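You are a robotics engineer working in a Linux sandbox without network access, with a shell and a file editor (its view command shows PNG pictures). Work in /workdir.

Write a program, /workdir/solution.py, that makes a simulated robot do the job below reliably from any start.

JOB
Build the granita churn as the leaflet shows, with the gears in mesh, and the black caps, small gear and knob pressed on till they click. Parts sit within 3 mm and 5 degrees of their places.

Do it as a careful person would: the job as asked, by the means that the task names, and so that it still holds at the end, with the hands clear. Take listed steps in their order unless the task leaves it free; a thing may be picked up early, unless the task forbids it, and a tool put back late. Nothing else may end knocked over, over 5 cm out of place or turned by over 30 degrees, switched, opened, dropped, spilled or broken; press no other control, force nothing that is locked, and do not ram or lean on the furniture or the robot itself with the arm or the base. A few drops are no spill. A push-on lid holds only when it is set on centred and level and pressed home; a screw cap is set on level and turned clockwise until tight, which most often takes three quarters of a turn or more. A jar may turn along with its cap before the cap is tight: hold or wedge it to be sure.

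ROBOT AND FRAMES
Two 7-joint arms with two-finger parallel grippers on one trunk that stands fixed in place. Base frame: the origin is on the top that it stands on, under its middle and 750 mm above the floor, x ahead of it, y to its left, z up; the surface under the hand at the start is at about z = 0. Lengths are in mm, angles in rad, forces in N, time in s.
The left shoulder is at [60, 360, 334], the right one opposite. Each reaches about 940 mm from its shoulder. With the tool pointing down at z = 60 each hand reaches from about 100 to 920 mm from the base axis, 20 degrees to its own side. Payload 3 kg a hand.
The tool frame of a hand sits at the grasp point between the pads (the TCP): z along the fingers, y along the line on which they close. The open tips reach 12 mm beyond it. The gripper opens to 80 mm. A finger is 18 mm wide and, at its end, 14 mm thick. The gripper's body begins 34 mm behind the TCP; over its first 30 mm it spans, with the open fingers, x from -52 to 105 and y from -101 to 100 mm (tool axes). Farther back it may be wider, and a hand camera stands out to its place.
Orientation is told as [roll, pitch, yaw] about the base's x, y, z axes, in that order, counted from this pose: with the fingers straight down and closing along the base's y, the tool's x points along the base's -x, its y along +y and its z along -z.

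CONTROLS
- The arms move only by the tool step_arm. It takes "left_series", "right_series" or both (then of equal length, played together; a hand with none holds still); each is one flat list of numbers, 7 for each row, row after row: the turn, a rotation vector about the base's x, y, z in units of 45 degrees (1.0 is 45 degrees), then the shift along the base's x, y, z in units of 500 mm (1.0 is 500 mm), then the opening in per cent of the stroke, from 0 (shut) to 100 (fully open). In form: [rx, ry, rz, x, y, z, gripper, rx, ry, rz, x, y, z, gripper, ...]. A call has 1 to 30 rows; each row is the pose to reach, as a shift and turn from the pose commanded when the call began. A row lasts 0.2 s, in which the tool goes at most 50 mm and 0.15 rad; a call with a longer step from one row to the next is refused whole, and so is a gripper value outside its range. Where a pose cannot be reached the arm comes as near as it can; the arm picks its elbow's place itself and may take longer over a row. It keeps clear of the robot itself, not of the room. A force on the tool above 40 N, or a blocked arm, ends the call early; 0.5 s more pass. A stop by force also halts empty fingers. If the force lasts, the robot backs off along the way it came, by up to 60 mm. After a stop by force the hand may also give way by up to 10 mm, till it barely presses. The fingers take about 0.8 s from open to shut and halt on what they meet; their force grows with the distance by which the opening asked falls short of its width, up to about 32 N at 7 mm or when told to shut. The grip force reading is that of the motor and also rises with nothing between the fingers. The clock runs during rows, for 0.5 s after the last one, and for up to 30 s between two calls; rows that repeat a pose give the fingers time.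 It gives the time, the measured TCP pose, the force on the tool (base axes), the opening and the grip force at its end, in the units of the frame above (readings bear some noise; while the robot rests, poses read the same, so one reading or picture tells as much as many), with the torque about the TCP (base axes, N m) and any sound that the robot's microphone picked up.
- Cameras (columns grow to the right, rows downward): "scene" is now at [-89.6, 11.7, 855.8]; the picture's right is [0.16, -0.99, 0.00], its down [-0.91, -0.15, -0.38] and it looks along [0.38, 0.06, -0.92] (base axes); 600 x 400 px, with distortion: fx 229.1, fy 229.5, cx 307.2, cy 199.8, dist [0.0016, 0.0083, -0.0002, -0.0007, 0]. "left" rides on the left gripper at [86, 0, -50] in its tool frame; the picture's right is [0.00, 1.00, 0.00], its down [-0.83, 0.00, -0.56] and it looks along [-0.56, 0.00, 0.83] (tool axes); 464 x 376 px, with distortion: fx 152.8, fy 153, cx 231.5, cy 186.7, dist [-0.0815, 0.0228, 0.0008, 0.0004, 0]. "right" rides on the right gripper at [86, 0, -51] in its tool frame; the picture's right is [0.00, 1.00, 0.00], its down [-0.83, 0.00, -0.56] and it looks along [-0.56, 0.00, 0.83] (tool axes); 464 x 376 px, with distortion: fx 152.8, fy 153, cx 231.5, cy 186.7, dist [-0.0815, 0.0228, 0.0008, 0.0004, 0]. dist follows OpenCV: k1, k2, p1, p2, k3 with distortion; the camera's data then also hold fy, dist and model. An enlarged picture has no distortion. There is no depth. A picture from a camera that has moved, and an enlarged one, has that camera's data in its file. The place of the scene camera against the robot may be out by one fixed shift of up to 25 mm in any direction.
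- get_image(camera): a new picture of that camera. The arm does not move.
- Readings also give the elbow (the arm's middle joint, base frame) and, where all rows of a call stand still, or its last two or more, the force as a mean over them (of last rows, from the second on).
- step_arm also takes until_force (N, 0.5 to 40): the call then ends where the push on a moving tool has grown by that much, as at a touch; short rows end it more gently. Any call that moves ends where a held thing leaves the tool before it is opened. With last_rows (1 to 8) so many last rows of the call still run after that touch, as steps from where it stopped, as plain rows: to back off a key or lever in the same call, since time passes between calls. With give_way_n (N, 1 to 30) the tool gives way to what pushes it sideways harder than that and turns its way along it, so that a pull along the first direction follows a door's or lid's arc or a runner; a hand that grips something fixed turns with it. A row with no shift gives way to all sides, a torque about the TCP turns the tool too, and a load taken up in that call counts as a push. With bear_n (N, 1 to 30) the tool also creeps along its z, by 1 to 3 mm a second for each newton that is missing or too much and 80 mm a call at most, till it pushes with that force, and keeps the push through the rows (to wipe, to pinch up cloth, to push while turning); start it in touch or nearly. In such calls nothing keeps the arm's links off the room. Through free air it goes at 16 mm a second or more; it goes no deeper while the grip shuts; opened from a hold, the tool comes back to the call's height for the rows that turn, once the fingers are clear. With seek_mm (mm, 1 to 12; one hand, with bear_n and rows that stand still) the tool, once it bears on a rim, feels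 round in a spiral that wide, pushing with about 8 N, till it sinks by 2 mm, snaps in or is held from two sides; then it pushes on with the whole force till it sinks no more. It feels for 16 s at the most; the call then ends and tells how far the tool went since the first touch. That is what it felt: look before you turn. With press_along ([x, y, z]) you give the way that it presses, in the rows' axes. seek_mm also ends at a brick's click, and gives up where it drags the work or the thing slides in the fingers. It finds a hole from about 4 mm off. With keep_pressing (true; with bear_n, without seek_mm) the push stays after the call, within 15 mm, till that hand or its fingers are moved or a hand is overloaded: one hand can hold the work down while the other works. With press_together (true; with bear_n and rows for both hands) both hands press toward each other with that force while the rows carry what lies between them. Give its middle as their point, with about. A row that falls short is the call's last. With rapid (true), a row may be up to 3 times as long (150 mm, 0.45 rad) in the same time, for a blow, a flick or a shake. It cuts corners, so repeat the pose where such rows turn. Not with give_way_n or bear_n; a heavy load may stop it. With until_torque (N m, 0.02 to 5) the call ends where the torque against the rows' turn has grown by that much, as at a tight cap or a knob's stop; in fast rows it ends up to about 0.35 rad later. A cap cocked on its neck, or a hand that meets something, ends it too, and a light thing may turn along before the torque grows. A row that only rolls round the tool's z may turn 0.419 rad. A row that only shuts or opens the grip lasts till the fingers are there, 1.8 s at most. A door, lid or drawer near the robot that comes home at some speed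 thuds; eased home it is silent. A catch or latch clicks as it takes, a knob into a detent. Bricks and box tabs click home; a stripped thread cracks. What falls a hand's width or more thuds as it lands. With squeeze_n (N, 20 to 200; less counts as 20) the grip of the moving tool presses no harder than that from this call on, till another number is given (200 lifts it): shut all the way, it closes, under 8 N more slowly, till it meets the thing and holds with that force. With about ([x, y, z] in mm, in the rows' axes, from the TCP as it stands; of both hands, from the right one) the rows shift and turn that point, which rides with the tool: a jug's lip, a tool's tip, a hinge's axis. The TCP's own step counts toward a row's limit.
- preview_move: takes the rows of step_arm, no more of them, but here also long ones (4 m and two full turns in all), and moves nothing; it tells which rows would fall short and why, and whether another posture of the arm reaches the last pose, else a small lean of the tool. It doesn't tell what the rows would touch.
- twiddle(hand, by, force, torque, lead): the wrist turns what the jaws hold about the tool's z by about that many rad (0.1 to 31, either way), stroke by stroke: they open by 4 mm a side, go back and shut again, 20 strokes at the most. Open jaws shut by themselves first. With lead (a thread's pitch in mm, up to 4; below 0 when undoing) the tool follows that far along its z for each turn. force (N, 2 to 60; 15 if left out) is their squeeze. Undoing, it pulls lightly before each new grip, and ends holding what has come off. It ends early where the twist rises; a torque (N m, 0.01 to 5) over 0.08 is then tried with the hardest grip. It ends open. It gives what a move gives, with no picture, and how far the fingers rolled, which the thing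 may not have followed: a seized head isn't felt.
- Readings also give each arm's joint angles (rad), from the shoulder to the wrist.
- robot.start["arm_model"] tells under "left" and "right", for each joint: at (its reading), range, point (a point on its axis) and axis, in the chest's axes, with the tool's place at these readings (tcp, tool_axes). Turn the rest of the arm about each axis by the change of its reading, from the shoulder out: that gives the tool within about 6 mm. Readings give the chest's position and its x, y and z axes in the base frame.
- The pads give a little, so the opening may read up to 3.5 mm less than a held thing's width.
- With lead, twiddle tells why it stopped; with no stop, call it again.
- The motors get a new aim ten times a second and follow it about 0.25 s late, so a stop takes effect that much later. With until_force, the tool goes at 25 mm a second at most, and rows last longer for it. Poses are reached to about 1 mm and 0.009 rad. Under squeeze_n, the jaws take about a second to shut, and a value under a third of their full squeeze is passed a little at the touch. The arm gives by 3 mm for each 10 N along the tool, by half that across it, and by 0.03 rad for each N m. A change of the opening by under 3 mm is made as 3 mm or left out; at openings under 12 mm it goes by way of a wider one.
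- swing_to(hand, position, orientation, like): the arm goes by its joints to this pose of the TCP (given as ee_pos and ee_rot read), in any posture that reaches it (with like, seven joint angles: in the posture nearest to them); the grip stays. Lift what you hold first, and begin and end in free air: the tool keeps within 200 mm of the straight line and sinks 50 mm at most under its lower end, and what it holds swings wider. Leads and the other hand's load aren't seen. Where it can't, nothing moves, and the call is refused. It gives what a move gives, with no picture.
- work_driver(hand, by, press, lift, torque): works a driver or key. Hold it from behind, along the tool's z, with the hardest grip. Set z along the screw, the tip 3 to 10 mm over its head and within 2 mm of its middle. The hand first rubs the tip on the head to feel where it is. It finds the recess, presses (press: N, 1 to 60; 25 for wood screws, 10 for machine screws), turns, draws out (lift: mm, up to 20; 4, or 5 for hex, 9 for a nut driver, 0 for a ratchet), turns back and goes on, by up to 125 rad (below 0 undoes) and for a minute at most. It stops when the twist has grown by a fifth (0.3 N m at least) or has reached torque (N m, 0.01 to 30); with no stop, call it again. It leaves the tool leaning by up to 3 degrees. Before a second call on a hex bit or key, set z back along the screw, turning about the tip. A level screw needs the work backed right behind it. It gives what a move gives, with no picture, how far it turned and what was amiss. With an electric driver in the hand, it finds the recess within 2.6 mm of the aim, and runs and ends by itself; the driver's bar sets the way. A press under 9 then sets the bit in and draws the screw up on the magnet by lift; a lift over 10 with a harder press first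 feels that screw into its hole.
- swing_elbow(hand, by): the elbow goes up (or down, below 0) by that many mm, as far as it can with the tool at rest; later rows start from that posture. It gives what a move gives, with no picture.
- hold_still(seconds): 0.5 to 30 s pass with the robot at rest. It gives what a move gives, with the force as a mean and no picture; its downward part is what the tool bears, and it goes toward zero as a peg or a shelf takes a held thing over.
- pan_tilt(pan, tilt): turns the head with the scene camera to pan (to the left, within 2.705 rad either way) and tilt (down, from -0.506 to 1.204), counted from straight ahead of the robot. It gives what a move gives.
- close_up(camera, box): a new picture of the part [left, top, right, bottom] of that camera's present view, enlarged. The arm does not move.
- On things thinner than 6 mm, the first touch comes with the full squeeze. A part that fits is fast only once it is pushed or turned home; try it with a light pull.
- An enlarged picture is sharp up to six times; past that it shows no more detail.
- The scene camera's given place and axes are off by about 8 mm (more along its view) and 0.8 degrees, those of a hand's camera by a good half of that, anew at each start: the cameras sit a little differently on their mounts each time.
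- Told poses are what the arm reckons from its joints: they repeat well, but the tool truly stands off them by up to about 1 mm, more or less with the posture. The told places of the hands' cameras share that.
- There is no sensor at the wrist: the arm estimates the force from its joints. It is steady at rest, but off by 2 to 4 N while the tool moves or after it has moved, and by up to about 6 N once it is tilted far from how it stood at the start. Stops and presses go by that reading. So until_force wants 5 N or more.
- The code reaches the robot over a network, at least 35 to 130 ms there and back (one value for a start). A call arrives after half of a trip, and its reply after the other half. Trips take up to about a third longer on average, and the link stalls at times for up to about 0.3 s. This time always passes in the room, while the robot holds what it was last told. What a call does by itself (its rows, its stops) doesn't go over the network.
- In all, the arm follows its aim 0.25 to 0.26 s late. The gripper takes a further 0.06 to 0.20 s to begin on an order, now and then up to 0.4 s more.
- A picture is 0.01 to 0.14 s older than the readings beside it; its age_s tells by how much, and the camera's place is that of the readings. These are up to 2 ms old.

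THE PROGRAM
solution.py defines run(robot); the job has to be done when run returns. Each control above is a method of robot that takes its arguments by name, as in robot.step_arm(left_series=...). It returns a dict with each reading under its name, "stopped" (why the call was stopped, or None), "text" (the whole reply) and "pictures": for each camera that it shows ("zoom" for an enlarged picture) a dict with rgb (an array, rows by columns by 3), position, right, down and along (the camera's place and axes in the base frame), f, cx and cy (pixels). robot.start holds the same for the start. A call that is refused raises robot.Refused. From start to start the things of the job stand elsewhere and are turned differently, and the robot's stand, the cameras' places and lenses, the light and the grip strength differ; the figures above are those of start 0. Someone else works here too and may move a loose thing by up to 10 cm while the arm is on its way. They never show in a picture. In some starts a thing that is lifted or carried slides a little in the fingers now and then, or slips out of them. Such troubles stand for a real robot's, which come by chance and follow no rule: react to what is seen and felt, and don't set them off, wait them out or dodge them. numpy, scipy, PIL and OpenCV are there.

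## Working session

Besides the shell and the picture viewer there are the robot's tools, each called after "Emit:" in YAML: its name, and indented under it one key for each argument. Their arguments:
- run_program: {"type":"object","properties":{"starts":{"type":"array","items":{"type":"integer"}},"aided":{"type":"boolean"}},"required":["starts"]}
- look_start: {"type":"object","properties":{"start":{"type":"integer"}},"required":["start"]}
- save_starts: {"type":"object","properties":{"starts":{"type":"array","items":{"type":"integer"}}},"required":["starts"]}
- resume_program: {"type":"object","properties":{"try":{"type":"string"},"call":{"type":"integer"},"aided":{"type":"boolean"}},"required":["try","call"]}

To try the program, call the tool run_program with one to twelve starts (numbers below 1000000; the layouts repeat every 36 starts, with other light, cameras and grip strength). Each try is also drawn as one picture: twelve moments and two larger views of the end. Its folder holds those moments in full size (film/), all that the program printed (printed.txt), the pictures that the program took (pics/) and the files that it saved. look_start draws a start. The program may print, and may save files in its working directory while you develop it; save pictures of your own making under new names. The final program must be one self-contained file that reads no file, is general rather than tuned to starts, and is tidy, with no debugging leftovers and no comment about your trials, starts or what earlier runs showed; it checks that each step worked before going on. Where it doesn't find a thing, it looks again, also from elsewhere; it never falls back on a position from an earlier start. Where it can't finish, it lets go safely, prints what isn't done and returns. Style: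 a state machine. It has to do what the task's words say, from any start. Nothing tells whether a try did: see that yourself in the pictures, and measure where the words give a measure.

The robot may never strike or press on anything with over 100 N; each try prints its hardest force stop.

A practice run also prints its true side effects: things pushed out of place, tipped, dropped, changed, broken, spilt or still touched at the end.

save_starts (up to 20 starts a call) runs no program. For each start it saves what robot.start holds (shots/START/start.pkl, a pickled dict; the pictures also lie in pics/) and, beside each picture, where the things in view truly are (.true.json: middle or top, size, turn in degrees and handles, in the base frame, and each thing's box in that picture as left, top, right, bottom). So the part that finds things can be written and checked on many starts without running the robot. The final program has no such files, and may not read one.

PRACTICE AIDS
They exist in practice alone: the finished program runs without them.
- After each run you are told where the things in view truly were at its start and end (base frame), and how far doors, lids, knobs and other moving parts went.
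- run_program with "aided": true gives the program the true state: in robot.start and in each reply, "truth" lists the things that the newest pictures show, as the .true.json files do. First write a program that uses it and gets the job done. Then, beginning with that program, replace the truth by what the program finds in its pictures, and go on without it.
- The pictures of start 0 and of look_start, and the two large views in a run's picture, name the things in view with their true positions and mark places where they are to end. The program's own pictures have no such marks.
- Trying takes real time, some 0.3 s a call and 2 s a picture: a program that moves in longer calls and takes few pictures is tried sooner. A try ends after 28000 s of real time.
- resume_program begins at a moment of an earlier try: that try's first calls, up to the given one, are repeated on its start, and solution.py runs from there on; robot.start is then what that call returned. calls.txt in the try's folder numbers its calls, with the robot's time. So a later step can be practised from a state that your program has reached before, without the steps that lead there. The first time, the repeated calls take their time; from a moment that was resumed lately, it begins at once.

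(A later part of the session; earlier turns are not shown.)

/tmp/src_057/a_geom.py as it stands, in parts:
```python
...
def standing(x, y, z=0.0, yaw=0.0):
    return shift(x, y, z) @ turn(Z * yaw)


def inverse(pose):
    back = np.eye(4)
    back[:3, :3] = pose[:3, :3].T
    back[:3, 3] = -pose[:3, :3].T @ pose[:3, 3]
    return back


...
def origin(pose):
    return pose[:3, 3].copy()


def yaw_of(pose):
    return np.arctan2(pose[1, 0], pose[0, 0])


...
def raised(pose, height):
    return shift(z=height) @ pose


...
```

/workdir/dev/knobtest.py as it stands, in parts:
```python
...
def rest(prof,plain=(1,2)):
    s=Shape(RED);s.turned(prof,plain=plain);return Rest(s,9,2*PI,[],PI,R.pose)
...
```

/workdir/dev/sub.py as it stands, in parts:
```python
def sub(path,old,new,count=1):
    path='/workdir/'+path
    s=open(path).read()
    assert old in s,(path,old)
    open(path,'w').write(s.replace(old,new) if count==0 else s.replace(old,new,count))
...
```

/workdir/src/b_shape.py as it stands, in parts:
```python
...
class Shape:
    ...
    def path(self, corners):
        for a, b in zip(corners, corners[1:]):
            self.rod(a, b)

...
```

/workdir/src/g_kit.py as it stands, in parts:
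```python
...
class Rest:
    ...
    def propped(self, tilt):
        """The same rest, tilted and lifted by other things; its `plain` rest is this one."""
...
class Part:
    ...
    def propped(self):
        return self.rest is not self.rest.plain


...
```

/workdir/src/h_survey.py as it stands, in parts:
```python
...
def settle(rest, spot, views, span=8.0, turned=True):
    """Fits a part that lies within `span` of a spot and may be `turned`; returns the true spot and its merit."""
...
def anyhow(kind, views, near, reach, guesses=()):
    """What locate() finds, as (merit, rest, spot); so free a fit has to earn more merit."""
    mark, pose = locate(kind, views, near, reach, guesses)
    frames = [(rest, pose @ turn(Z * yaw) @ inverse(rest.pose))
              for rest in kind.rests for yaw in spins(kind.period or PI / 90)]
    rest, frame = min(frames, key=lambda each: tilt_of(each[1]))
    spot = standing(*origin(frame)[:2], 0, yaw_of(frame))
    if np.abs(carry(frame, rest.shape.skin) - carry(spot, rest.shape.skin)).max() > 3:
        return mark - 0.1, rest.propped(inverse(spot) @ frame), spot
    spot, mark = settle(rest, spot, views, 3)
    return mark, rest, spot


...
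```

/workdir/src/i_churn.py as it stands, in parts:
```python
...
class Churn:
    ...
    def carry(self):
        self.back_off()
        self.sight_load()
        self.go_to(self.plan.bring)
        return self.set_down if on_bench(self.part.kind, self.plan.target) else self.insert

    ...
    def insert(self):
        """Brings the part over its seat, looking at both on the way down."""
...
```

```bash
cd /workdir; sed -n 280,590p src/i_churn.py
```

```text
        closer, twist = self.screened(closer, part), 0.05 * bool(part.kind.period)
        starts = [part.pose, search(part.shape, part.pose, closer, (3, 3, 3, 0, 0, twist))]
        pose, support = best_fit(part.shape, starts, closer, (2, 2, 3, 0, 0, twist))
        if support < 0.55:
            higher = search(part.shape, raised(part.pose, 8), closer, (4, 4, 8, 0, 0, 2 * twist))
            pose, support = best_fit(part.shape, (pose, higher), closer, (2, 2, 3, 0.05, 0.05, twist))
        part.attach(self.stand, pose)
        return support > 0.75 or merit(part.shape, pose, closer) > 0.2

    # ------------------------------------------------------------ helpers: planning

    def base(self):
        return next((part for part in self.built if part.kind is self.step.base), self.stand)

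    def seat(self):
        """The pose that the present step's part is to have."""
        step, stand = self.step, self.stand.pose
        x, y, _ = carry(inverse(stand) @ self.base().pose, (*step.at, 0))
        return stand @ standing(x, y, step.z, step.yaw)

    def height(self):
        """How far the part is above its seat."""
        return self.part.pose[2, 3] - self.seat()[2, 3]

    def seats(self, part):
        """The (cost, pose) pairs in which a part may sit on its seat."""
        seat = self.seat()
        if part.kind is not LARGE_GEAR:
            return [(0.0, seat @ turn(Z * yaw)) for yaw in spins(part.kind.period)]
        small = self.built[-1].pose
        across = np.arctan2(*(origin(seat) - origin(small))[1::-1])
        meshing = across - CRANK_TO_TOOTH - (yaw_of(small) + PI / 12 - across) / 2
        first = wrap(meshing - yaw_of(seat), PI / 12)
        return [(EASY if yaw else 0.0, seat @ turn(Z * (first + yaw))) for yaw in spins(PI / 12)]

    def free_spots(self, part, rest, room):
        """Yields spots on the bench, with much room around them, on which a part may be put down in a rest."""
        grid = np.array([(x, y, 20) for x in range(240, 520, 20) for y in range(-440, 320, 20)], float)
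        yaws = np.arange(0, rest.period - 0.01, PI / 6) if rest.alike > 1 else [0.0]
        footprint = thinned(rest.shape.skin * (1, 1, 0), 25)
        space = np.array([room.around_points(grid[:, None] + carry(turn(Z * yaw), footprint)).min(1) for yaw in yaws])
        worth = np.minimum(space, 90) - norm(grid[:, :2] - (330, origin(self.stand.pose)[1])) / 15
        worth[:, norm(grid[:, :2] - origin(part.pose)[:2]) < 30] -= 50
        for trace in itertools.chain(*self.traces.values()):
            worth[:, norm(grid - trace) < 150] -= 60
        worth[space < 20] = -np.inf
        while np.isfinite(worth.max()):
            row, cell = np.unravel_index(worth.argmax(), worth.shape)
            yield standing(*grid[cell, :2], 0, yaws[row])
            worth[row, norm(grid - grid[cell]) < 70] = -np.inf

    def holds(self, part, room):
        """The (tool pose in the part's frame, width) by which it is held, or those for which there is room."""
        if part.holder:
            return [(inverse(part.local), self.plan.grasp.width)]
        spots = [part.spot @ turn(Z * yaw) for yaw in spins(part.rest.period)]
        fitting = (grasp for grasp in part.rest.grasps if grasp.cost < HARD
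                   and any(room.around_hand(spot @ grasp.pose, opening_for(grasp)) > 1.5 for spot in spots))
        return [(hold_of(part.rest, grasp), grasp.width) for grasp in itertools.islice(fitting, 12)]

    def stopovers(self, part, bound=EASY - 0.5, rest=None, brinks=()):
        """The (cost, pose) pairs in which a part may be put down so that it can then be built in within `bound`.

        In any `rest` but the first it is enough that a hand can then take the part. It may be let go in `brinks`.
        """
        rest, kept, targets = rest or part.kind.rests[0], (part.rest, part.holder, part.local), []
        room = self.room(self.hands[0], without=part)
        holds = self.holds(part, room)
        yaws = spins(rest.period * (rest.alike > 1))
        poses = [turn(Z * yaw) @ pose for pose in brinks or [rest.pose] for yaw in yaws]
        spots = (spot for spot in itertools.islice(self.free_spots(part, rest, room), 250) if any(
            room.around_hand(spot @ pose @ hold, width + RELEASE) > 4 for pose in poses for hold, width in holds))
        for spot in list(itertools.islice(spots, 40 if rest.alike > 1 else 4)):
            part.lay(rest, spot)
            onward = self.best_plan(part, self.seats(part) if rest is part.kind.rests[0] else None, bound)
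            if onward:
                targets += [(onward.cost / 3, spot @ pose) for pose in poses]
            if len(targets) > max(5, len(poses)):
                break
        part.rest, part.holder, part.local = kept
        return targets

    def turnovers(self, part):
        """The same for a fallen part, halfway to standing again: on its side or, if it has any, in its brinks."""
        if part.rest.plain is part.kind.rests[0]:
            return []
        return self.stopovers(part, rest=None if part.kind.brinks else part.kind.rests[1], brinks=part.kind.brinks)

    def removals(self, part):
        """The same for a fallen part as it lies."""
        return [] if part.rest.plain is part.kind.rests[0] else self.stopovers(part, rest=part.rest.plain)

    def allowed(self, hand, ends):
        """The (cost, tool pose) pairs, with no end of cost for those at which this hand has failed."""
        barred = [pose for name, pose in self.barred if name == hand.name]
        return [(np.inf if any(norm(origin(end) - origin(pose)) < 6 and norm(rotvec_between(end, pose)) < 0.12
                               for pose in barred) else cost, end) for cost, end in ends]

    def heights(self, targets):
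        """How far over these targets (cost, pose) the way down is plumb, and where it begins: above the posts."""
        if on_bench(self.step.kind, targets[0][1]):
            return (NEAR,), 130
        return (self.step.lead + 14,), max(self.step.lead + 45, 205 - targets[0][1][2, 3])

    def best_plan(self, part, targets, bound):
        """The cheapest way to take a part to one of the `targets` (cost, pose) or, with None, just to take it.

        With a `bound` over HARD the part is to be tugged, so it needs no room to be lifted.
        """
        rooms = {hand: self.room(hand, without=part) for hand in self.hands if hand.aimed}
        room, best, lifted = next(iter(rooms.values())), None, bound <= HARD
        poses = [part.spot @ turn(Z * yaw) @ part.rest.pose for yaw in spins(part.rest.period)]
        for grasp in part.rest.grasps:
            if grasp.cost + 0.3 >= bound:
                break
            gap, hold = opening_for(grasp), hold_of(part.rest, grasp)
            picks = priced(room, [(grasp.cost, pose) for pose in poses], inverse(part.rest.pose) @ grasp.pose, gap)
            if min(cost for cost, _ in picks) >= bound:
                continue
            places = priced(room, targets or [], hold, grasp.width + RELEASE)
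            load = carry(inverse(hold), part.shape.skin[::8]) if lifted else NO_LOAD
            for hand in rooms:
                change = 0.3 if self.plan and hand is not self.hand else 0.0
                left = bound - change - min((cost for cost, _ in places), default=0.0)
                fetch = best_way(rooms[hand], hand.arm, self.allowed(hand, picks), gap, load, left)
                if fetch and not targets:
                    bound = change + fetch.cost
                    best = Plan(bound, part, hand, grasp, poses[fetch.end], fetch, None, None)
                elif fetch and (bring := best_way(rooms[hand], hand.arm, self.allowed(hand, places), gap, load,
                                                  bound - change - fetch.cost, *self.heights(targets))):
                    bound = change + fetch.cost + bring.cost
                    best = Plan(bound, part, hand, grasp, poses[fetch.end], fetch, bring, targets[bring.end][1])
        return best

    def tug_holds(self, part, count):
        """Up to `count` different plans for taking hold of a part that is to be tugged."""
        kept, plans = self.barred, []
        while len(plans) < count and (plan := self.best_plan(part, None, 3 * HARD)):
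            plans.append(plan)
            self.barred = self.barred + [(hand.name, plan.fetch.poses[-1]) for hand in self.hands]
        self.barred = kept
        return plans

    def best_tug(self, thing, plans, way):
        """The first of the `plans` that will slide a thing along `way`, at the cost of then taking the next part."""
        body = np.vstack([part.skin[::4] for part in self.parts if thing in (part, part.holder)])
        rooms, kept = {hand: self.room(hand, without=thing) for hand in self.hands}, thing.local
        for plan in plans:
            start, end, hand = plan.fetch.poses[2], shift(*way) @ plan.fetch.poses[2], plan.hand
            if (passable(rooms[hand], start, end, plan.grasp.width, carry(inverse(start), body))
                    and rooms[hand].best_posture(hand.arm, [start, end])):
                thing.local = shift(*way) @ kept
                away = best_way(self.room(hand, without=plan.part), hand.arm, [(0.0, end)], plan.grasp.width + RELEASE,
                                NO_LOAD, HARD)
                takes = [take.cost for part in self.loose() if away and (take := self.best_plan(part, None, HARD))]
                thing.local = kept
                if away:
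                    return takes and plan._replace(cost=min(takes), bring=away)

    def cheapest(self, parts, offer, bound):
        """The best plan for taking any of the parts to one of the targets on `offer` for it."""
        best = None
        for part in parts:
            targets = offer(part)
            best = targets and self.best_plan(part, targets, best.cost if best else bound) or best
        return best

    def loose(self):
        """The parts on the bench that would do for the present step."""
        return [part for part in self.parts if part.kind is self.step.kind and part.holder is None]

    def missing(self, kind):
        return sum(step.kind is kind for step in STEPS) - sum(part.kind is kind for part in self.parts)

    def mislay(self, part, *poses):
        """Forgets where a part is; it will be looked for where it seemed to be, and then near these poses."""
        self.traces[part.kind.name][:0] = [origin(pose) * (1, 1, 0) for pose in (part.pose, *poses)]
        self.parts.remove(part)

    def adopt(self, plan):
        self.plan, self.aim = plan, inverse(self.seat()) @ plan.target

    # ------------------------------------------------------------ states: getting to know the bench

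    def rise(self):
        for hand in self.hands:
            hand.move(raised(hand.pose, max(0, SURVEY_HEIGHT - hand.pose[2, 3])))
        return self.survey

    def survey(self):
        self.close_views, self.wide_views = [], []
        for hand in self.hands:
            views = []
            for _ in self.tour(hand, self.setbacks):
                views.append(hand.look(BELOW_FINGERS))
                self.wide_views.append(hand.look_wide())
            if not views:
                raise Trouble(f'the {hand.name} hand reached no point of view')
            hand.wood = np.median([view.wood for view in views if view.colours], 0)
            self.close_views += views
        self.walls = np.minimum(bench_limits(self.wide_views) - 5, 735)
        return self.find_stand

    def find_stand(self):
        found = candidates(STAND.rests, self.close_views, 0)
        if not found:
            raise Trouble('the stand is not to be seen')
        self.stand = Part(STAND, *found[0][1:])
        self.parts = [self.stand]
        return self.calibrate

    def calibrate(self):
        """Finds how each camera truly sits on its hand, from views all round the stand.

        The hand that gets farther round it also tells where the stand is.
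        """
        stand, seen = self.stand, []
        rounds = [views for hand in reversed(self.hands) if (views := self.views_round_stand(hand))]
        for views in sorted(rounds, key=lambda views: norm(np.mean([view.pose[:2, 0] for view in views], 0))):
            pose, support = fit_camera(stand.shape, stand.pose, views, bool(seen))
            if support > 0.7 and len(views) > 1:
                hand = views[0].hand
                hand.correction, hand.aimed = inverse(views[0].told) @ views[0].pose, True
                stand.local, seen = pose, seen + views
        if not seen:
            raise Trouble('the cameras could not be calibrated on the stand')
        for view in self.close_views + self.wide_views:
            view.pose = view.told @ view.hand.correction
        vote = badge_side(stand.pose, seen + self.close_views)
        if abs(vote) < 0.1:
            raise Trouble('the badge on the stand is not to be seen')
        stand.local = stand.pose @ turn(Z * PI * (vote < 0))
        return self.map_bench

    def map_bench(self):
        for kind in (PACK, CAN, PADDLE, LID, BRIDGE, LARGE_GEAR, CAP, SMALL_GEAR, KNOB):
            for mark, rest, spot in candidates(kind.rests[:1], self.close_views, self.missing(kind)):
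                if self.missing(kind) and mark > FOUND and self.is_new(part := Part(kind, rest, spot)):
                    self.parts.append(part)
        self.clutter = clutter(obstacle_points(self.wide_views), self.parts)
        self.wide_views = []
        return self.choose

    # ------------------------------------------------------------ states: fetching a part

    def choose(self):
        """Picks the next part and a plan for it: straight to its seat if that is easy, else by way of a free spot."""
        if len(self.built) == len(STEPS):
            return self.finish
        if not self.loose():
            return self.start_search
        best = self.cheapest(self.loose(), self.seats, EASY)
        in_reach = [] if best else [part for part in self.loose() if self.best_plan(part, None, HARD)]
        for offer in (self.stopovers, self.seats, functools.partial(self.stopovers, bound=HARD), self.turnovers,
                      self.removals):
            best = best or self.cheapest(in_reach, offer, HARD)
        if not best:
            return self.make_room
        self.adopt(best)
        best.part.local = best.part_pose
        return self.approach

    def make_room(self):
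        """Plans a short tug, at the next part or else at the stand, after which a hand can take that part."""
        choices = [(part, [part]) for part in self.loose()]
        if any(norm(origin(part.pose) - origin(self.stand.pose)) < 320 for part in self.loose()):
            choices.append((self.stand, [part for part in self.built if part.kind is PACK]))
        for thing, handles in choices:
            plans = [plan for part in handles for plan in self.tug_holds(part, 1 if part.holder else 10)]
            plans.sort(key=lambda plan: plan.cost)
            for length in (42, 75, 110) if plans else ():
                tugs = [tug for way in length * circle(12) if (tug := self.best_tug(thing, plans, way))]
                if tugs:
                    self.plan = min(tugs, key=lambda tug: tug.cost)
                    return self.tug
        return self.trim_margins

    def trim_margins(self):
        """Gives up some of the safety margin over the clutter near the next part; the hand will feel its way there."""
        for part in self.loose():
            self.clutter[norm(self.clutter[:, :2] - origin(part.pose)[:2]) < 150, 2] -= 12
        self.setbacks += 6
        raise Trouble(f'there is no clear way to take the {self.step.kind.name}')

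    def tug(self):
        """Slides a part over the bench, or the stand by a pack that sits in it."""
        hand, part, plan = self.hand, self.part, self.plan
        thing, way = part.holder or part, origin(plan.bring.poses[2]) - origin(plan.fetch.poses[2])
        self.setbacks += 2
        self.go_to(plan.fetch)
        hand.grip(opening_for(plan.grasp))
        if thing is part:
            part.local = plan.part_pose
            self.sight_loose(8, 0.35, False)
            if self.strayed():
                return self.replan
        pose = part.spot @ plan.grasp.pose if thing is part else plan.fetch.poses[2]
        self.come_near(pose, plan.fetch.lift)
        if plan.grasp.width:
            self.close_fingers(pose)
            hand.slide(way + Z, pace=3, until_force=34)
        elif not hand.slide(-Z * (plan.fetch.lift + 4), pace=3, until_force=TOUCH):
            hand.slide(-Z * 2.5)
            hand.slide(way, pace=3, until_force=25)
            hand.slide(Z * 6)
        moved = shift(*(origin(hand.pose) - origin(pose))[:2])
        thing.local = moved @ thing.spot @ plan.grasp.swing @ thing.rest.pose if thing is part else moved @ thing.pose
        self.retreat = plan.bring.poses[1][2, 3], plan.bring.poses[0]
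        self.let_go()
        if part.propped or not plan.grasp.width:
            self.mislay(part)
```

```bash
cd /workdir; cat src/g_kit.py; cat dev/lg.sh; grep -n -i "propped\|PROPPED" runs/060_start316/log.txt | head -20
```

```text
# ---------------------------------------------------------------- how the parts lie, are held and go together

CELL = 3.0
BENCH = np.stack(np.meshgrid(np.arange(-20, 790, CELL), np.arange(-1000, 790, CELL), indexing='ij'), -1)
PAD = np.array([(x, 0, z) for x in np.linspace(-9, 9, 19) for z in np.linspace(-7, 11.7, 19)])
LEANS = ((0.0, 0.0), (0.2, 0.5), (-0.2, 0.6), (0.4, 1.0), (-0.4, 1.2), (0.6, 1.8))
FINE = (0.0, PI / 36, -PI / 36)
EASY, HARD = 5.5, 30.0  # bounds on the cost of a plan; a grasp that costs more will only do for a tug

# The closing fingers move the part on the bench by `swing`. They come in along their own axis for the last `entry` mm.
Grasp = collections.namedtuple('Grasp', 'pose width cost swing entry', defaults=[np.eye(4), 0.0])


def skew_of(grasp):
    """The angle by which the closing fingers turn the part."""
    return np.arccos(min(np.trace(grasp.swing) / 2 - 1, 1))


def pinches(width, tip, top, headings, leans=LEANS, x=0.0, y=0.0, cost=0.0, beyond=0.0):
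    """Grasps with the fingertips at the height `tip`, and the pads, as far as they lie below `top`, around (x, y).

    That point lies `beyond` mm farther out toward the tips of a leaning hand.
    """
    grasps = []
    for heading, (lean, lean_cost) in itertools.product(headings, leans):
        pose = tool_at(0, 0, 0, heading, lean)
        pad, ahead = carry(pose, PAD), unit(pose[:3, 2] * (1, 1, 0))
        z = max(tip - pad[:, 2].min(), 2.5 - carry(pose, hand_corners(0)[8:])[:, 2].min())
        touching = pad[pad[:, 2] + z < top]
        if len(touching) > 12:
            middle = touching.mean(0) + beyond * ahead
            if np.sum(np.abs((touching - middle) @ ahead + 2 * (cost > HARD)) < 0.5) >= 3:
                grasps.append(Grasp(shift(x - middle[0], y - middle[1], z) @ pose, width, cost + lean_cost))
    return grasps


def reaches(width, tip, top, headings, cost=0.0):
    """Grasps with the hand leaning far over, for things that lie close to the robot."""
    leans = ((-0.55, 2.0), (0.8, 2.2), (0.88, 2.4), (0.95, 2.6), (-0.62, 2.8))
    return [grasp for beyond in (0, 3, 5.5, 8, 10.5) for grasp in pinches(
        width, tip, top, headings, leans, cost=cost + beyond ** 2 / 12 + HARD * (beyond > 4), beyond=beyond)]


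def askew(grasps):
    """The grasps, and the same with the hand turned so that it has to swing the part round as it closes."""
    return grasps + [Grasp(turn(Z * skew) @ grasp.pose, grasp.width, grasp.cost + 3 + 4 * abs(skew), turn(Z * skew))
                     for grasp in grasps for skew in (0.3, -0.3, 0.65, -0.65)]


def slants(width, x, z, y=0.0, cost=0.0, entry=0.0):
    """Grasps at a point by a hand that leans toward +x; leaning the other way, it turns that side of the part up."""
    leans = ((0, PI / 4, 0.0), (0, 0.62, 0.3), (0, 0.95, 0.3), (PI, -PI / 4, 0.3), (PI, -0.62, 0.5))
    return [Grasp(tool_at(x, y, z, heading, lean), width, cost + extra, entry=entry) for heading, lean, extra in leans]


def lifts(width, tip, top, places=(0,), headings=(0, PI)):
    """Grasps, at some places along x, that only serve to bring a fallen part to a better spot."""
    leans = LEANS + ((-0.55, 2.0), (0.85, 2.4))
    return [grasp for x in places for grasp in pinches(width, tip, top, headings, leans, x, cost=EASY + abs(x) / 30)]


def drags(top, places=(0,)):
    """Grasps of no width: the fingertips only bear on the top of a fallen part, to draw it out of a tight spot."""
    grasps = []
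    for x, heading, lean in itertools.product(places, spins(PI / 6), (0, 0.45, -0.45, 0.9)):
        pose = tool_at(0, 0, 0, heading, lean)
        touch = carry(pose, (-9 * np.sign(lean), 0, 11.7))
        grasps.append(Grasp(shift(*(x, 0, top) - touch) @ pose, 0.0, HARD + 15 + 2 * abs(lean) + abs(x) / 20))
    return grasps


def spins(period):
    """The turns after which a thing is the same again; a period of 0 stands for a round thing."""
    return np.arange(0, 2 * PI - 0.01, period or PI / 12)


class Rest:
    """A way in which a part lies on the bench; `pose` is the part's pose in a frame on the bench below it.

    It is looked for at the height `level`. It is the same again after a turn by `period`,
    and nearly the same after one by `alike`.
    """

    def __init__(self, shape, level, period, grasps, alike=None, pose=np.eye(4)):
        self.shape, self.level, self.pose = shape.moved(pose), level, pose
        self.period, self.alike = period, alike or period
        self.grasps = sorted(grasps, key=lambda grasp: grasp.cost)
        self.radius, self.plain = norm(self.shape.skin[:, :2]).max(), self

    def propped(self, tilt):
        """The same rest, tilted and lifted by other things; its `plain` rest is this one."""
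        grasps = [grasp._replace(pose=tool, cost=grasp.cost + 1 + tool[2, 2],
                                 entry=max(grasp.entry, 25) * bool(grasp.width))
                  for grasp, yaw in itertools.product(self.grasps, spins(self.period))
                  if skew_of(grasp) < 0.01 and (tool := tilt @ turn(Z * yaw) @ grasp.pose)[2, 2] < -0.4]
        rest = Rest(self.shape.moved(inverse(self.pose)), self.level, 2 * PI, grasps, pose=tilt @ self.pose)
        rest.plain = self
        return rest

    def stencil(self):
        """Weights, a millimetre apart, that respond to the paint as it shows from straight above."""
        reach = np.arange(-np.ceil(self.radius) - 21, np.ceil(self.radius) + 22)
        points = np.stack(np.meshgrid(reach, reach, [0], indexing='ij'), -1).reshape(-1, 3)
        inside = np.concatenate([self.shape.shows_paint(chunk, Z * 1e5) for chunk in np.array_split(points, 20)])
        apart = ndimage.distance_transform_edt(~inside.reshape(len(reach), -1))
        inside, around = apart < 1.5, (apart > 6) & (apart < 20)
        return (inside / inside.sum() - 0.9 * around / around.sum()).astype(np.float32)

    def response(self, share, yaw):
        size = len(self.stencil)
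        cells = 2 * int(size / CELL / 2) + 1
        warp = cv2.getRotationMatrix2D((size // 2, size // 2), np.degrees(yaw), 1 / CELL)
        warp[:, 2] += cells // 2 - size // 2
        weights = cv2.warpAffine(cv2.GaussianBlur(self.stencil, (0, 0), CELL / 2), warp, (cells, cells))
        return cv2.filter2D(share, -1, weights * CELL ** 2, borderType=cv2.BORDER_REPLICATE)


# Built in, a part is the same again after a turn by `period`. It is laid out in the first of its `rests`;
# after a fall it may be in another one. Let go in one of its `brinks`, it tips over into the first.
Kind = collections.namedtuple('Kind', 'name shape period rests brinks')


def upright(name, shape, level, period, grasps, alike=None):
    return Kind(name, shape, period, [Rest(shape, level, period, grasps, alike)], [])


def add_side(kind, height, grasps, spin=0.0, alike=PI, shape=None):
    """Lets a part lie with its axis at `height` and its top toward +x."""
    pose = shift(-kind.shape.skin[:, 2].max() / 2, 0, height) @ turn(Y * PI / 2) @ turn(Z * spin)
    kind.rests.append(Rest(shape or kind.shape, 1.5 * height, 2 * PI, grasps, alike, pose))


def add_upside_down(kind, grasps, spin=0.0):
    top = kind.shape.skin[:, 2].max()
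    kind.rests.append(Rest(kind.shape, top, kind.period, grasps, pose=shift(z=top) @ turn(Y * PI) @ turn(Z * spin)))


def add_on_edge(bridge, side):
    """Lets the bridge stand on one of its long edges, or lean from there on its axle; it is taken by the other edge."""
    on_edge = shift(z=15) @ turn(X * side * PI / 2) @ shift(z=-BRIDGE_THICKNESS / 2)
    plumb = [grasp for x in (0, 20, -20, 62, -62, 88, -88)
             for grasp in pinches(BRIDGE_THICKNESS, 15, 30, (0, PI), LEANS + ((0.85, 2.4),), x, cost=abs(x) / 30)]

    def rolled(angle):
        roll = turn(X * side * angle) @ shift(z=-22)
        return raised(roll, -carry(roll @ on_edge, bridge.shape.skin)[:, 2].min())

    for lying, holding in ((0, [0]), (0.634, [0.35, 0])):
        grasps = [Grasp(rolled(held) @ grasp.pose, grasp.width, grasp.cost + 4 * (lying - held),
                        rolled(held) @ inverse(rolled(lying)), 25) for held in holding for grasp in plumb]
        bridge.rests.append(Rest(bridge.shape, 20, 2 * PI, grasps, PI, rolled(lying) @ on_edge))
    bridge.brinks.append(rolled(-0.45) @ on_edge)


def knob_kind():
    """The knob lies on its side: a hand that leans one way takes it, and leans the other way to set it on."""
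    shape, lying = knob_shape(), shift(-16.5, 0, 8.5) @ turn(Y * np.radians(88))
    grasps = (pinches(18, 1.4, 15.6, [0], ((PI / 4, 0.0), (0.65, 0.4), (0.92, 0.6)), x=2.5)
              + askew(pinches(18, 1.4, 15.6, [0, PI], LEANS[:5], cost=EASY) + reaches(18, 1.4, 13, [0, PI], EASY))
              + pinches(33, 1.4, 15.6, [PI / 2, -PI / 2], LEANS[:5], cost=EASY + 3)
              + reaches(33, 1.4, 13, [PI / 2, -PI / 2], EASY + 3))
    return Kind('knob', shape, 0, [Rest(shape, 9, 2 * PI, grasps, PI, lying)], [])


STAND = upright('stand', stand_shape(), 80, PI, [])
PACK = upright('chiller pack', pack_shape(), 80, PI,
               askew(pinches(20, 75.8, 92, [0]) + reaches(20, 75.8, 92, [0]))
               + pinches(66, 75.8, 92, [PI / 2], cost=0.2) + pinches(66, 82, 92, [PI / 2], cost=1.7)
               + [grasp for x in (20, -20) for grasp in pinches(20, 75.8, 92, [0], x=x, cost=1.2)]
               + reaches(66, 80, 92, [PI / 2]))
CAN = upright('can', can_shape(), 103, 0,
              pinches(3.6, 78, 105, [0, PI], y=40.6) + pinches(3.6, 95.7, 105, [0, PI], y=40.6, cost=2.5))
PADDLE = upright('paddle', paddle_shape(), 70, PI / 2, pinches(10, 110, 134, np.arange(4) * PI / 8))
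LID = upright('lid', lid_shape(), 9, 0,
              pinches(27, 12, 27, [0]) + pinches(27, 17, 27, [0], cost=2.0) + reaches(27, 13, 27, FINE))
BRIDGE = upright('bridge', bridge_shape(), 6, 2 * PI,
                 [grasp for x in (2, 18, -15, 55, -50, 88, -88) for grasp in pinches(
                     30, 1.6, 9, [0, PI], x=x, cost=abs(x - 2) / 15)]
                 + pinches(7.5, 11.5, 24, np.arange(1, 24) * PI / 12, x=AXLE_X, cost=5.0), PI)
CAP = upright('cap', cap_shape(), 12, 0, pinches(19, 2.2, 16, [0]) + reaches(19, 2.2, 16, FINE))
SMALL_GEAR = upright('small gear', small_gear_shape(), 10, PI / 6,
                     pinches(16.5, 13.2, 20.5, [0, PI / 12]) + reaches(16.5, 13, 20.5, np.arange(4) * PI / 24))
LARGE_GEAR = upright('large gear', large_gear_shape(), 8, 2 * PI,
                     pinches(50.5, 1.6, 11, spins(PI / 12)) + reaches(50.5, 1.6, 11, spins(PI / 12)), PI / 12)
CRANK_PIN = with_crank_pin(Shape(GREY))
KNOB = knob_kind()

add_side(PACK, 10.05, slants(66, 43.6, 16.4) + slants(66, 30, 16.4, cost=0.5) + slants(66, 30, 20, cost=1.5)
         + lifts(66, 1.6, 17, (0, 20, -20, 36, -36)) + drags(20.1, (0, 34, -34)), PI / 2, shape=striped_pack_shape())
add_side(PACK, 33.05, slants(20, 43.6, 48) + slants(20, 32, 54, cost=0.5) + lifts(20, 46, 63, (0, 20, -20, 36, -36))
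         + drags(66.1, (0, 28, -28)), shape=striped_pack_shape())
add_side(CAN, 42, slants(4.5, 47, 45, 40.3, entry=40) + slants(4.5, 47, 45, -40.3, entry=40)
         + drags(83.5, (0, 30, -30)))
add_side(PADDLE, 27.4, slants(10, 48, 29) + lifts(10, 15, 33, (20, 45)) + lifts(54.9, 42, 57, (-20, -50)),
         PI / 4, 2 * PI)
add_on_edge(BRIDGE, 1)
add_on_edge(BRIDGE, -1)
add_side(CAP, 10, slants(19, 8, 16.4) + slants(19, 11, 20, cost=1.0) + lifts(19, 1.6, 18)
         + lifts(18, 1.6, 17, headings=(PI / 2, -PI / 2)) + drags(19.5), alike=PI / 2)
add_upside_down(CAP, slants(19, 10, 20) + lifts(19, 2.2, 16, headings=[0]))
add_side(SMALL_GEAR, 13.3, slants(16.5, 16.5, 16.4) + lifts(26.4, 1.6, 20, [-5])
         + lifts(22, 3, 20, headings=(PI / 2, -PI / 2)) + drags(26, [-5]), PI / 12)
add_upside_down(SMALL_GEAR, slants(26.4, 6.7, 20) + lifts(26.4, 9, 22, headings=[0]), PI / 12)

# The leaflet's steps. A part goes to the place `at` on its `base`, at the height `z` and the turn `yaw`
# in the stand's frame. It first meets something `lead` mm above that.
Step = collections.namedtuple('Step', 'kind base at z yaw lead clicks')
STEPS = (
    [Step(PACK, STAND, carry(pose, -Y * SLOT_Y)[:2], FLOOR_Z, yaw_of(pose), 73, False) for pose in QUARTERS]
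    + [Step(CAN, STAND, (0, 0), FLOOR_Z, 0, 94, False),
       Step(PADDLE, STAND, (0, 0), 16, 0, 101, False),
       Step(LID, PADDLE, (0, 0), 110, 0, 55, False),
       Step(BRIDGE, STAND, (0, 0), BRIDGE_Z, 0, 25, False)]
    + [Step(CAP, STAND, (side * POST_X, 0), 150, 0, 14, True) for side in (1, -1)]
    + [Step(SMALL_GEAR, BRIDGE, (0, 0), 150.8, 0, 15, True),
       Step(LARGE_GEAR, BRIDGE, (AXLE_X, 0), 151, -PI / 2, 16, False),
       Step(KNOB, LARGE_GEAR, (CRANK_RADIUS, 0), 163.3, 0, 14, True)])


class Part:
    """A part of the kit. Its pose is told in the frame of its `holder`: the bench (None), a hand or the stand."""

    def __init__(self, kind, rest, spot):
        self.kind, self.shape = kind, kind.shape
        self.lay(rest, spot)

    def lay(self, rest, spot):
        self.rest, self.holder, self.local = rest, None, spot @ rest.pose

    def attach(self, holder, pose):
        self.holder, self.local = holder, inverse(holder.pose) @ pose

    @property
    def pose(self):
        return self.local if self.holder is None else self.holder.pose @ self.local

    @property
    def spot(self):
        return self.pose @ inverse(self.rest.pose)

    @property
    def skin(self):
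        return carry(self.pose, self.shape.skin)

    @property
    def propped(self):
        return self.rest is not self.rest.plain


# ---------------------------------------------------------------- choosing a grasp and the ways to and from it

# The poses of a way lead from free air down to the `end`-th of the poses that were on offer.
Way = collections.namedtuple('Way', 'cost poses lift posture end')
NEAR, RELEASE = 35.0, 9.0
NO_LOAD = -50 * Z[None]  # a point inside the hand
DRIFTS = ((0, 0.0), (70, 0.0), (70, 0.9), (70, -0.9), (130, 0.0), (110, 1.5), (110, -1.5))  # how far, and which way


def opening_for(grasp):
    skew = skew_of(grasp)
    return min(Hand.STROKE, (grasp.width + 18 * np.sin(skew)) / np.cos(skew) + 12)


def hold_of(rest, grasp):
    """The tool's pose in the frame of the part, once the fingers have closed on it."""
    return inverse(grasp.swing @ rest.pose) @ grasp.pose


def tightness(room):
    return 2.5 * np.exp(-room / 7) if room > 1.5 else np.inf


def on_bench(kind, pose):
    return carry(pose, kind.shape.skin)[:, 2].min() < FLOOR_Z / 2


def priced(room, targets, hold, gap):
    """The (cost, tool pose) pairs for holding a part at each of the `targets` (cost, pose)."""
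    return [(cost + tightness(room.around_hand(pose @ hold, gap)), pose @ hold) for cost, pose in targets]


def between(start, end, count):
    return [shift(*(origin(end) - origin(start)) * share) @ start for share in np.linspace(0, 1, count)]


def passable(room, near, hover, gap, load):
    """Whether the hand and its load have room between two poses."""
    poses = between(near, hover, 13)
    passed = np.vstack([carry(pose, load) for pose in poses[4::2]])
    slanting = norm(origin(hover)[:2] - origin(near)[:2]) > 1
    return (room.around_trunk(passed) > 4 and (not slanting or room.around_points(passed, False).min() > 3)
            and all(room.around_hand(pose, gap) > 1.5 for pose in poses))


def best_way(room, arm, ends, gap, load, bound, plumbs=(NEAR, 22.0), rise=130.0):
    """The cheapest way down to one of the `ends` (cost, tool pose), with `load` (points) in the hand on part of it.

    Its last stretch, as long as one of the `plumbs`, is plumb. Close to the robot it may come in on a slant.
    """
    best = None
    for index, (cost, end) in sorted(enumerate(ends), key=lambda each: each[1][0]):
        if cost >= bound:
            break
        outward = np.r_[min(origin(end)[:2] - np.vstack([(0, 0), room.trunk.axes]), key=norm), 0]
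        close = norm(outward) < 300
        least = close and room.best_posture(arm, [end], bound - cost)
        if close and not least:
            continue
        for (drift, aside), lift in itertools.product(DRIFTS, plumbs) if close else [(DRIFTS[0], plumbs[0])]:
            extra = cost + drift / 300 + abs(aside) / 2 + (plumbs[0] - lift) / 15
            if close and extra + least[0] >= bound:
                continue
            near, hover = raised(end, lift), shift(*carry(turn(Z * aside), drift * unit(outward)) + Z * rise) @ end
            if close and not passable(room, near, hover, gap, load):
                continue
            found = room.best_posture(arm, between(hover, near, 2 + close) + [end], bound - extra)
            if found and (close or passable(room, near, hover, gap, NO_LOAD)):
                bound = extra + found[0]
                best = Way(bound, [hover, near, end], lift, found[1], index)
    return best
#!/bin/bash
# usage: lg.sh RUN [pattern]
grep -E "${2:-plan|local|TROUBLE|preview|TOUCH|REFUSED|stopped|sound|click}" /workdir/runs/$1*/log.txt | sed 's/{.until_force.: /{uf /; s/stopped in row/row/; s/ (left hand)//; s/ (right hand)//; s/   */ /g' | cut -c1-${3:-240}
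500: 447.6      anyhow 0.77 1 PROPPED [ 328.56 -170.24    6.91   89.98   -0.14 -134.66]
501: 447.6      identify chiller pack 3 0.77 (1, 'PROPPED', array([ 328.56, -170.24,    6.91,   89.98,   -0.14, -134.66])) mine [ 295.1 -137.2    6.9] true [295.0, -136.0, 10.0] yaw -135.0 tilt 90 z [0.0, 20.0]
545: 510.1      anyhow 0.61 1 PROPPED [ 234.69 -225.11    6.44   90.12    2.06 -134.68]
546: 510.1      identify chiller pack 3 0.61 (1, 'PROPPED', array([ 234.69, -225.11,    6.44,   90.12,    2.06, -134.68])) mine [ 201.2 -192.     6.3] true [201.0, -191.0, 10.0] yaw -135.0 tilt 90 z [0.0, 20.0]
```

```bash
cd /workdir; grep -n -i "calib\|stand " runs/060_start316/log.txt | head -20 | cut -c1-260; sed -n 488,560p runs/060_start316/log.txt | cut -c1-230; ls runs/060_start316/ck | head -80 | tr '\n' ' '; cat dev/off.py
```

```text
24:  44.5 STATE find_stand 0  calls 49
25:  44.5      cand stand [(0.67, 0, [388, -476, 93]), (0.23, 0, [385, -441, 3])]
26:  44.5 STATE calibrate 0  calls 49
48:  78.1      stand [ 394.21 -475.58   -0.32    0.      0.    -86.7 ] [array([ 2.19, -1.4 ,  7.55, -0.67, -0.06, -0.32]), array([-0.5 ,  0.03,  0.9 ,  0.26,  0.54, -0.58])] walls [735. 708.]
154: 166.8      fit sight_stand [-1.95  0.75  0.06  0.    0.   -0.11] 0.92
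177: 169.1      fit sight_stand [-0.03  0.01  0.03  0.    0.    0.07] 0.95
197: 191.0      fit sight_stand [ 0.19 -0.11  0.06  0.    0.   -0.03] 0.93
312: 261.3      fit sight_stand [ 0.08 -0.2   0.03  0.    0.   -0.17] 0.93
335: 263.6      fit sight_stand [ 0.15 -0.34 -0.    0.    0.    0.18] 0.93
357: 288.3      fit sight_stand [0.09 0.19 0.01 0.   0.   0.15] 0.89
413: 350.5      fit sight_stand [-0.48  0.3   0.04  0.    0.   -0.19] 0.96
420: 354.9      fit sight_stand [ 0.26  0.19 -0.04  0.    0.    0.08] 0.93
437: 374.7      fit sight_stand [ 0.17 -0.23  0.02  0.    0.   -0.02] 0.91
 447.6      edges 399
 447.6      edges 371
 447.6      edges 389
 447.6      edges 400
 447.6      edges 371
 447.6      edges 389
 447.6      edges 400
 447.6      edges 371
 447.6      edges 389
 447.6      edges 399
 447.6      edges 371
 447.6      edges 389
 447.6      anyhow 0.77 1 PROPPED [ 328.56 -170.24    6.91   89.98   -0.14 -134.66]
 447.6      identify chiller pack 3 0.77 (1, 'PROPPED', array([ 328.56, -170.24,    6.91,   89.98,   -0.14, -134.66])) mine [ 295.1 -137.2    6.9] true [295.0, -136.0, 10.0] yaw -135.0 tilt 90 z [0.0, 20.0]
 447.6 STATE choose 3 chiller pack calls 299
 447.6 STATE make_room 3 chiller pack calls 299
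 447.6 STATE tug 3 chiller pack calls 299
 462.8    swing l   -> [272.3, -160.6, 180.3] F [-0.7, -0.4, -1.2] gap 79.9  
 464.3    swing l   -> [295.3, -137.6, 158.4] F [-0.6, -0.5, -0.2] gap 79.9  
 465.9    step_ l (1, [0.0, 0.0, 0.0], 12)  -> [295.1, -137.4, 158.5] F [-0.7, -0.2, -0.3] gap 11.9  
 465.9      settle [-0.49 -0.56  0.13] at [ 295.82 -137.13  135.47] 0.91
 470.6    step_ l (4, [0.8, 0.3, -94.8], 12) {'until_force': 16.0} -> [295.6, -137.2, 64.4] F [0.1, 0.1, 1.2] gap 11.9  
 473.9    step_ l (13, [-0.0, -0.0, -39.0], 12) {'until_force': 7.0} -> [295.9, -138.0, 32.6] F [-0.8, 0.2, 0.1] gap 11.9 stopped in row 13 (left hand): TOUCH 
 474.7    step_ l (1, [-0.0, -0.0, -2.5], 12)  -> [296.0, -137.0, 32.6] F [-0.6, -0.8, 3.9] gap 11.9  
 481.3    step_ l (30, [-77.2, -44.6, 0.0], 12) {'until_force': 25} -> [219.3, -182.2, 32.7] F [-0.7, 0.9, 7.0] gap 11.8  
 483.4    step_ l (7, [-18.0, -10.4, 0.0], 12) {'until_force': 25} -> [201.9, -192.4, 32.7] F [0.9, 1.3, 6.4] gap 11.8  
 484.2    step_ l (1, [0.0, 0.0, 6.0], 12)  -> [201.0, -191.7, 35.6] F [-1.4, 0.5, 0.9] gap 11.9  
 485.5    step_ l (1, [0.0, 0.0, 0.0], 9)  -> [200.8, -191.7, 35.9] F [-1.8, 0.8, 0.7] gap 10.0  
 486.8    step_ l (3, [0.0, 0.0, 27.8], 9)  -> [201.0, -191.4, 63.9] F [-0.5, -1.5, -1.0] gap 10.0  
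 488.2    step_ l (4, [-1.1, -0.7, 94.8], 9)  -> [199.3, -192.1, 158.5] F [0.9, 0.0, -0.6] gap 10.0  
 488.2 STATE resume 3 chiller pack calls 313
 488.2 STATE start_search 3 chiller pack calls 313
 488.2 STATE seek 3 chiller pack calls 313
 489.6    step_ l (1, [0.0, 0.0, 0.0], 80)  -> [199.3, -192.5, 159.2] F [-0.9, -0.4, -1.1] gap 80.0  
 491.8    swing l   -> [247.5, -168.5, 183.6] F [-0.5, -0.4, -1.2] gap 80.0  
 494.7    swing l   -> [234.4, -224.5, 299.9] F [-0.4, -0.6, -1.4] gap 80.0  
 494.7      NEW chiller pack [201.0, -191.0, 10.0] -135.0 90 was 
 497.6    swing l   -> [344.4, -236.2, 337.3] F [-0.7, 0.1, -0.1] gap 80.0  
 500.1    swing l   -> [284.6, -126.7, 336.3] F [-0.5, -0.3, -0.8] gap 80.0  
 500.1      cand chiller pack [(0.92, 1, [202, -191, 135]), (0.36, 2, [201, -199, -41]), (0.36, 1, [225, -214, -45]), (0.35, 2, [220, -174, 139]), (0.29, 0, [201, -166, 45]), (0.28, 0, [238, -205, 56]), (0.28, 2, [189, -160, -136]
 500.1 STATE inspect 3 chiller pack calls 321
 503.8    swing l   -> [202.1, -191.4, 149.9] F [-0.3, 0.2, 0.2] gap 80.0  
 506.4    swing l   -> [203.2, -191.3, 149.8] F [0.4, -0.2, -0.8] gap 80.0  
 508.0    swing l   -> [235.1, -174.0, 148.0] F [-0.5, -0.9, -1.2] gap 80.0  
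 510.1    swing l   -> [202.7, -191.0, 149.8] F [-0.6, -1.0, 0.5] gap 80.0  
 510.1      edges 412
 510.1      edges 378
 510.1      edges 384
 510.1      edges 412
 510.1      edges 378
 510.1      edges 384
 510.1      edges 412
 510.1      edges 378
 510.1      edges 384
 510.1      edges 412
 510.1      edges 378
 510.1      edges 384
 510.1      anyhow 0.61 1 PROPPED [ 234.69 -225.11    6.44   90.12    2.06 -134.68]
 510.1      identify chiller pack 3 0.61 (1, 'PROPPED', array([ 234.69, -225.11,    6.44,   90.12,    2.06, -134.68])) mine [ 201.2 -192.     6.3] true [201.0, -191.0, 10.0] yaw -135.0 tilt 90 z [0.0, 20.0]
 510.1 STATE choose 3 chiller pack calls 328
 510.1 STATE make_room 3 chiller pack calls 328
 510.1 STATE trim_margins 3 chiller pack calls 328
 510.1 TROUBLE there is no clear way to take the chiller pack
 510.1 STATE recover 3 chiller pack calls 328
 510.1 STATE choose 3 chiller pack calls 328
 510.1 STATE make_room 3 chiller pack calls 328
 510.1 STATE trim_margins 3 chiller pack calls 328
 510.1 TROUBLE there is no clear way to take the chiller pack
 510.1 STATE recover 3 chiller pack calls 328
 510.1 STATE choose 3 chiller pack calls 328
 510.1 STATE make_room 3 chiller pack calls 328
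 510.1 STATE trim_margins 3 chiller pack calls 328
 510.1 TROUBLE there is no clear way to take the chiller pack
0068_choose.pkl 0080_recover.pkl 0081_seek.pkl 0095_choose.pkl 0105_carry.pkl 0111_insert.pkl 0120_lower.pkl 0126_check.pkl 0133_choose.pkl 0145_carry.pkl 0157_choose.pkl 0170_carry.pkl 0175_insert.pkl 0184_lower.pkl 0192_check.pkl 0199_choose.pkl 0209_carry.pkl 0222_choose.pkl 0233_carry.pkl 0239_insert.pkl 0248_lower.pkl 0254_check.pkl 0261_choose.pkl 0273_choose.pkl 0283_recover.pkl 0285_seek.pkl 0299_choose.pkl 0313_seek.pkl 0328_choose.pkl 0328_recover.pkl import sys,os
sys.path.insert(0,'/workdir/dev')
os.makedirs('/tmp/off',exist_ok=True)
from debug import *
import debug
class Fake:
    start=None
    class Refused(Exception): pass
G['offline']=True
def load(path):
    u=U(open(path,'rb'));u.robot=Proxy(Fake)
    n,clock,name,c=u.load();os.chdir('/tmp/off');return c
```

```bash
cd /workdir; cat dev/sub.py; python3 - <<'E'
import sys; sys.path.insert(0,'dev')
from sub import sub
sub('src/h_survey.py', """    spot = standing(*origin(frame)[:2], 0, yaw_of(frame))
    if np.abs(carry(frame, rest.shape.skin) - carry(spot, rest.shape.skin)).max() > 3:
        return mark - 0.1, rest.propped(inverse(spot) @ frame), spot
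    spot, mark = settle(rest, spot, views, 3)
    return mark, rest, spot
""", """    frame, spot = raised(frame, max(0, -frame[2, 3])), standing(*origin(frame)[:2], 0, yaw_of(frame))
    if np.abs(carry(frame, rest.shape.skin) - carry(spot, rest.shape.skin)).max() > 3:
        return mark - 0.1, rest.propped(inverse(spot) @ frame), spot
    spot, settled = settle(rest, spot, views, 3)
    return max(settled, mark - 0.1), rest, spot
""")
E
grep -n "anyhow\|identify\|TROUBLE\|NEW" runs/060_start318/log.txt | cut -c1-240 | tail -22; ls runs/060_start318/ck | tail -8; ls runs/060_start318 runs/060_start318/film
```

```text
def sub(path,old,new,count=1):
    path='/workdir/'+path
    s=open(path).read()
    assert old in s,(path,old)
    open(path,'w').write(s.replace(old,new) if count==0 else s.replace(old,new,count))
def between(path,a,b,new):
    path='/workdir/'+path
    s=open(path).read();i=s.index(a);j=s.index(b,i) if b else len(s)
    open(path,'w').write(s[:i]+new+s[j:])
479: 436.1      NEW chiller pack [417.0, 14.0, 59.0] 169.0 0 was 
509: 457.1      NEW freezing can [462.0, 301.0, 42.0] -104.0 90 was [[424, 130, 53]]
529: 472.9      anyhow 0.74 1  [449.63 250.3   42.   -76.08  90.     0.  ]
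530: 472.9      identify can 3 0.74 (1, '', array([449.63, 250.3 ,  42.  , -76.08,  90.  ,   0.  ])) mine [462.3 301.3  42. ] true [462.0, 301.0, 42.0] yaw -104.0 tilt 90 z [0.0, 84.0]
551: 514.0      NEW freezing can [412.0, 203.0, 42.0] 161.0 90 was [[424, 130, 53], [462, 301, 42]]
559: 529.0      identify can 3 0.86 (1, '', array([395.1 , 153.  ,  42.  , -71.21,  90.  ,   0.  ])) mine [412.  202.7  42. ] true [412.0, 203.0, 42.0] yaw 161.0 tilt 90 z [-2.0, 86.0]
580: 552.9 TROUBLE the fingers did not close on the can as they should
591: 560.8      NEW freezing can [420.0, 221.0, 42.0] -113.0 90 was [[424, 130, 53], [462, 301, 42], [412, 203, 42]]
600: 578.3      identify can 3 0.79 (1, '', array([398.83, 172.27,  42.  , -66.54,  90.  ,   0.  ])) mine [419.7 220.4  42. ] true [420.0, 221.0, 42.0] yaw -113.0 tilt 90 z [0.0, 84.0]
621: 605.5      NEW freezing can [406.0, 192.0, 42.0] 155.0 90 was [[424, 130, 53], [462, 301, 42], [412, 203, 42], [420, 221, 42]]
629: 620.8      identify can 3 0.84 (1, '', array([384.33, 143.77,  42.  , -65.62,  90.  ,   0.  ])) mine [406.  191.6  42. ] true [406.0, 192.0, 42.0] yaw 155.0 tilt 90 z [-2.0, 87.0]
669: 673.4      NEW freezing can [279.0, 238.0, 53.0] 104.0 0 was [[462, 301, 42], [412, 203, 42], [420, 221, 42], [406, 192, 42]]
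710: 713.1      NEW freezing can [406.0, -41.0, 65.0] 79.0 0 was [[412, 203, 42], [420, 221, 42], [406, 192, 42], [279, 238, 53]]
741: 736.3      NEW churn paddle [534.0, -216.0, 73.0] -107.0 41 was [[449, -237, 75]]
757: 742.7      anyhow 0.66 0 PROPPED [ 488.75 -232.42   16.44   31.58  -27.62  147.18]
774: 757.6      anyhow 0.68 0 PROPPED [ 488.63 -232.18   16.55  -31.34   27.62  -32.76]
775: 757.6      identify paddle 3 0.68 (0, 'PROPPED', array([ 488.63, -232.18,   16.55,  -31.34,   27.62,  -32.76])) mine [ 522.5 -223.1   65.9] true [534.0, -216.0, 73.0] yaw -107.0 tilt 41 z [-17.0, 164.0]
779: 757.6 TROUBLE there is no clear way to take the paddle
784: 757.6 TROUBLE there is no clear way to take the paddle
789: 757.6 TROUBLE there is no clear way to take the paddle
794: 757.6 TROUBLE there is no clear way to take the paddle
799: 757.6 TROUBLE there is no clear way to take the paddle
0469_insert.pkl
0479_lower.pkl
0485_check.pkl
0492_choose.pkl
0504_recover.pkl
0506_seek.pkl
0519_choose.pkl
0519_recover.pkl
runs/060_start318:
calls.txt
ck
cloud.png
dbg
film
film.png
log.txt
pics
printed.txt
solution.py
views.pkl

runs/060_start318/film:
00_0s.png
01_24s.png
02_60s.png
03_85s.png
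04_140s.png
05_184s.png
06_256s.png
07_320s.png
08_399s.png
09_504s.png
10_704s.png
11_794s.png
```

```bash
cd /workdir; echo "runs/060_start316/ck/0285_seek.pkl" > /dev/null; cat dev/resume.txt; ls -t runs/060_start318/dbg | head -8; grep -n "resume" dev/debug.py | head; cat dev/stub.py; sed -n 735,782p runs/060_start318/log.txt | grep -v edges | cut -c1-200
```

```text
/workdir/runs/050_start247/ck/0407_seek.pkl
0757.6_163_inspect.jpg
0757.6_162_inspect.jpg
0757.6_161_inspect.jpg
0729.0_160_grasp.jpg
0725.1_159_grasp.jpg
0719.1_158_approach.jpg
0715.6_157_check.jpg
0715.6_156_check.jpg
14:STATES='replan start_search inspect trim_margins make_room tug centre retake resume seek route push_home rise survey find_stand calibrate map_bench choose approach grasp carry insert lower release check press recover give_up finish set_down seek_part seek_stand review redo'.split()
167:            u=U(open(open('/workdir/dev/resume.txt').read().strip(),'rb'));u.robot=robot
168:            G['n'],G['clock'],name,c=u.load();print('resumed',G['clock'],robot.start.get('clock'))
import sys; sys.path.insert(0,'/workdir/dev')
from debug import run
 733.8    step_ r (2, [-25.9, -25.7, 25.7], 19)  -> [448.4, -237.1, 252.1] F [0.1, 1.7, 1.2] gap 18.5  
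 733.8 STATE resume 5 paddle calls 506
 733.8 STATE start_search 5 paddle calls 506
 733.8 STATE seek 5 paddle calls 506
 735.2    step_ r (1, [0.0, 0.0, 0.0], 80)  -> [448.5, -237.0, 251.9] F [0.3, 1.7, 1.3] gap 79.6  
 736.3    swing r   -> [492.9, -220.7, 300.3] F [-0.1, 2.0, 0.9] gap 79.6  
 736.3      NEW churn paddle [534.0, -216.0, 73.0] -107.0 41 was [[449, -237, 75]]
 738.7    swing r   -> [493.1, -221.2, 300.0] F [0.5, 0.5, 0.9] gap 79.6  
 742.7    swing r   -> [493.4, -221.0, 299.8] F [0.3, 1.1, 1.7] gap 79.6  
 742.7      cand paddle [(0.45, 1, [526, -169, 102]), (0.44, 1, [526, -211, -173]), (0.44, 0, [516, -216, 84]), (0.39, 1, [554, -249, -52]), (0.3, 0, [442, -95, 35]), (0.3, 1, [490, -235, -158]), (0.2
 742.7      anyhow 0.66 0 PROPPED [ 488.75 -232.42   16.44   31.58  -27.62  147.18]
 742.7 STATE inspect 5 paddle calls 513
 749.2    swing r   -> [520.6, -222.0, 261.0] F [1.0, 2.1, 2.6] gap 79.6  
 751.6    swing r   -> [520.4, -221.6, 260.7] F [0.1, 1.6, 1.8] gap 79.6  
 757.6    swing r   -> [520.3, -221.8, 260.6] F [0.2, 1.3, 1.6] gap 79.6  
 757.6      anyhow 0.68 0 PROPPED [ 488.63 -232.18   16.55  -31.34   27.62  -32.76]
 757.6      identify paddle 3 0.68 (0, 'PROPPED', array([ 488.63, -232.18,   16.55,  -31.34,   27.62,  -32.76])) mine [ 522.5 -223.1   65.9] true [534.0, -216.0, 73.0] yaw -107.0 tilt 41 z [-17.0, 164
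 757.6 STATE choose 5 paddle calls 519
 757.6 STATE make_room 5 paddle calls 519
 757.6 STATE trim_margins 5 paddle calls 519
 757.6 TROUBLE there is no clear way to take the paddle
 757.6 STATE recover 5 paddle calls 519
 757.6 STATE choose 5 paddle calls 519
 757.6 STATE make_room 5 paddle calls 519
```

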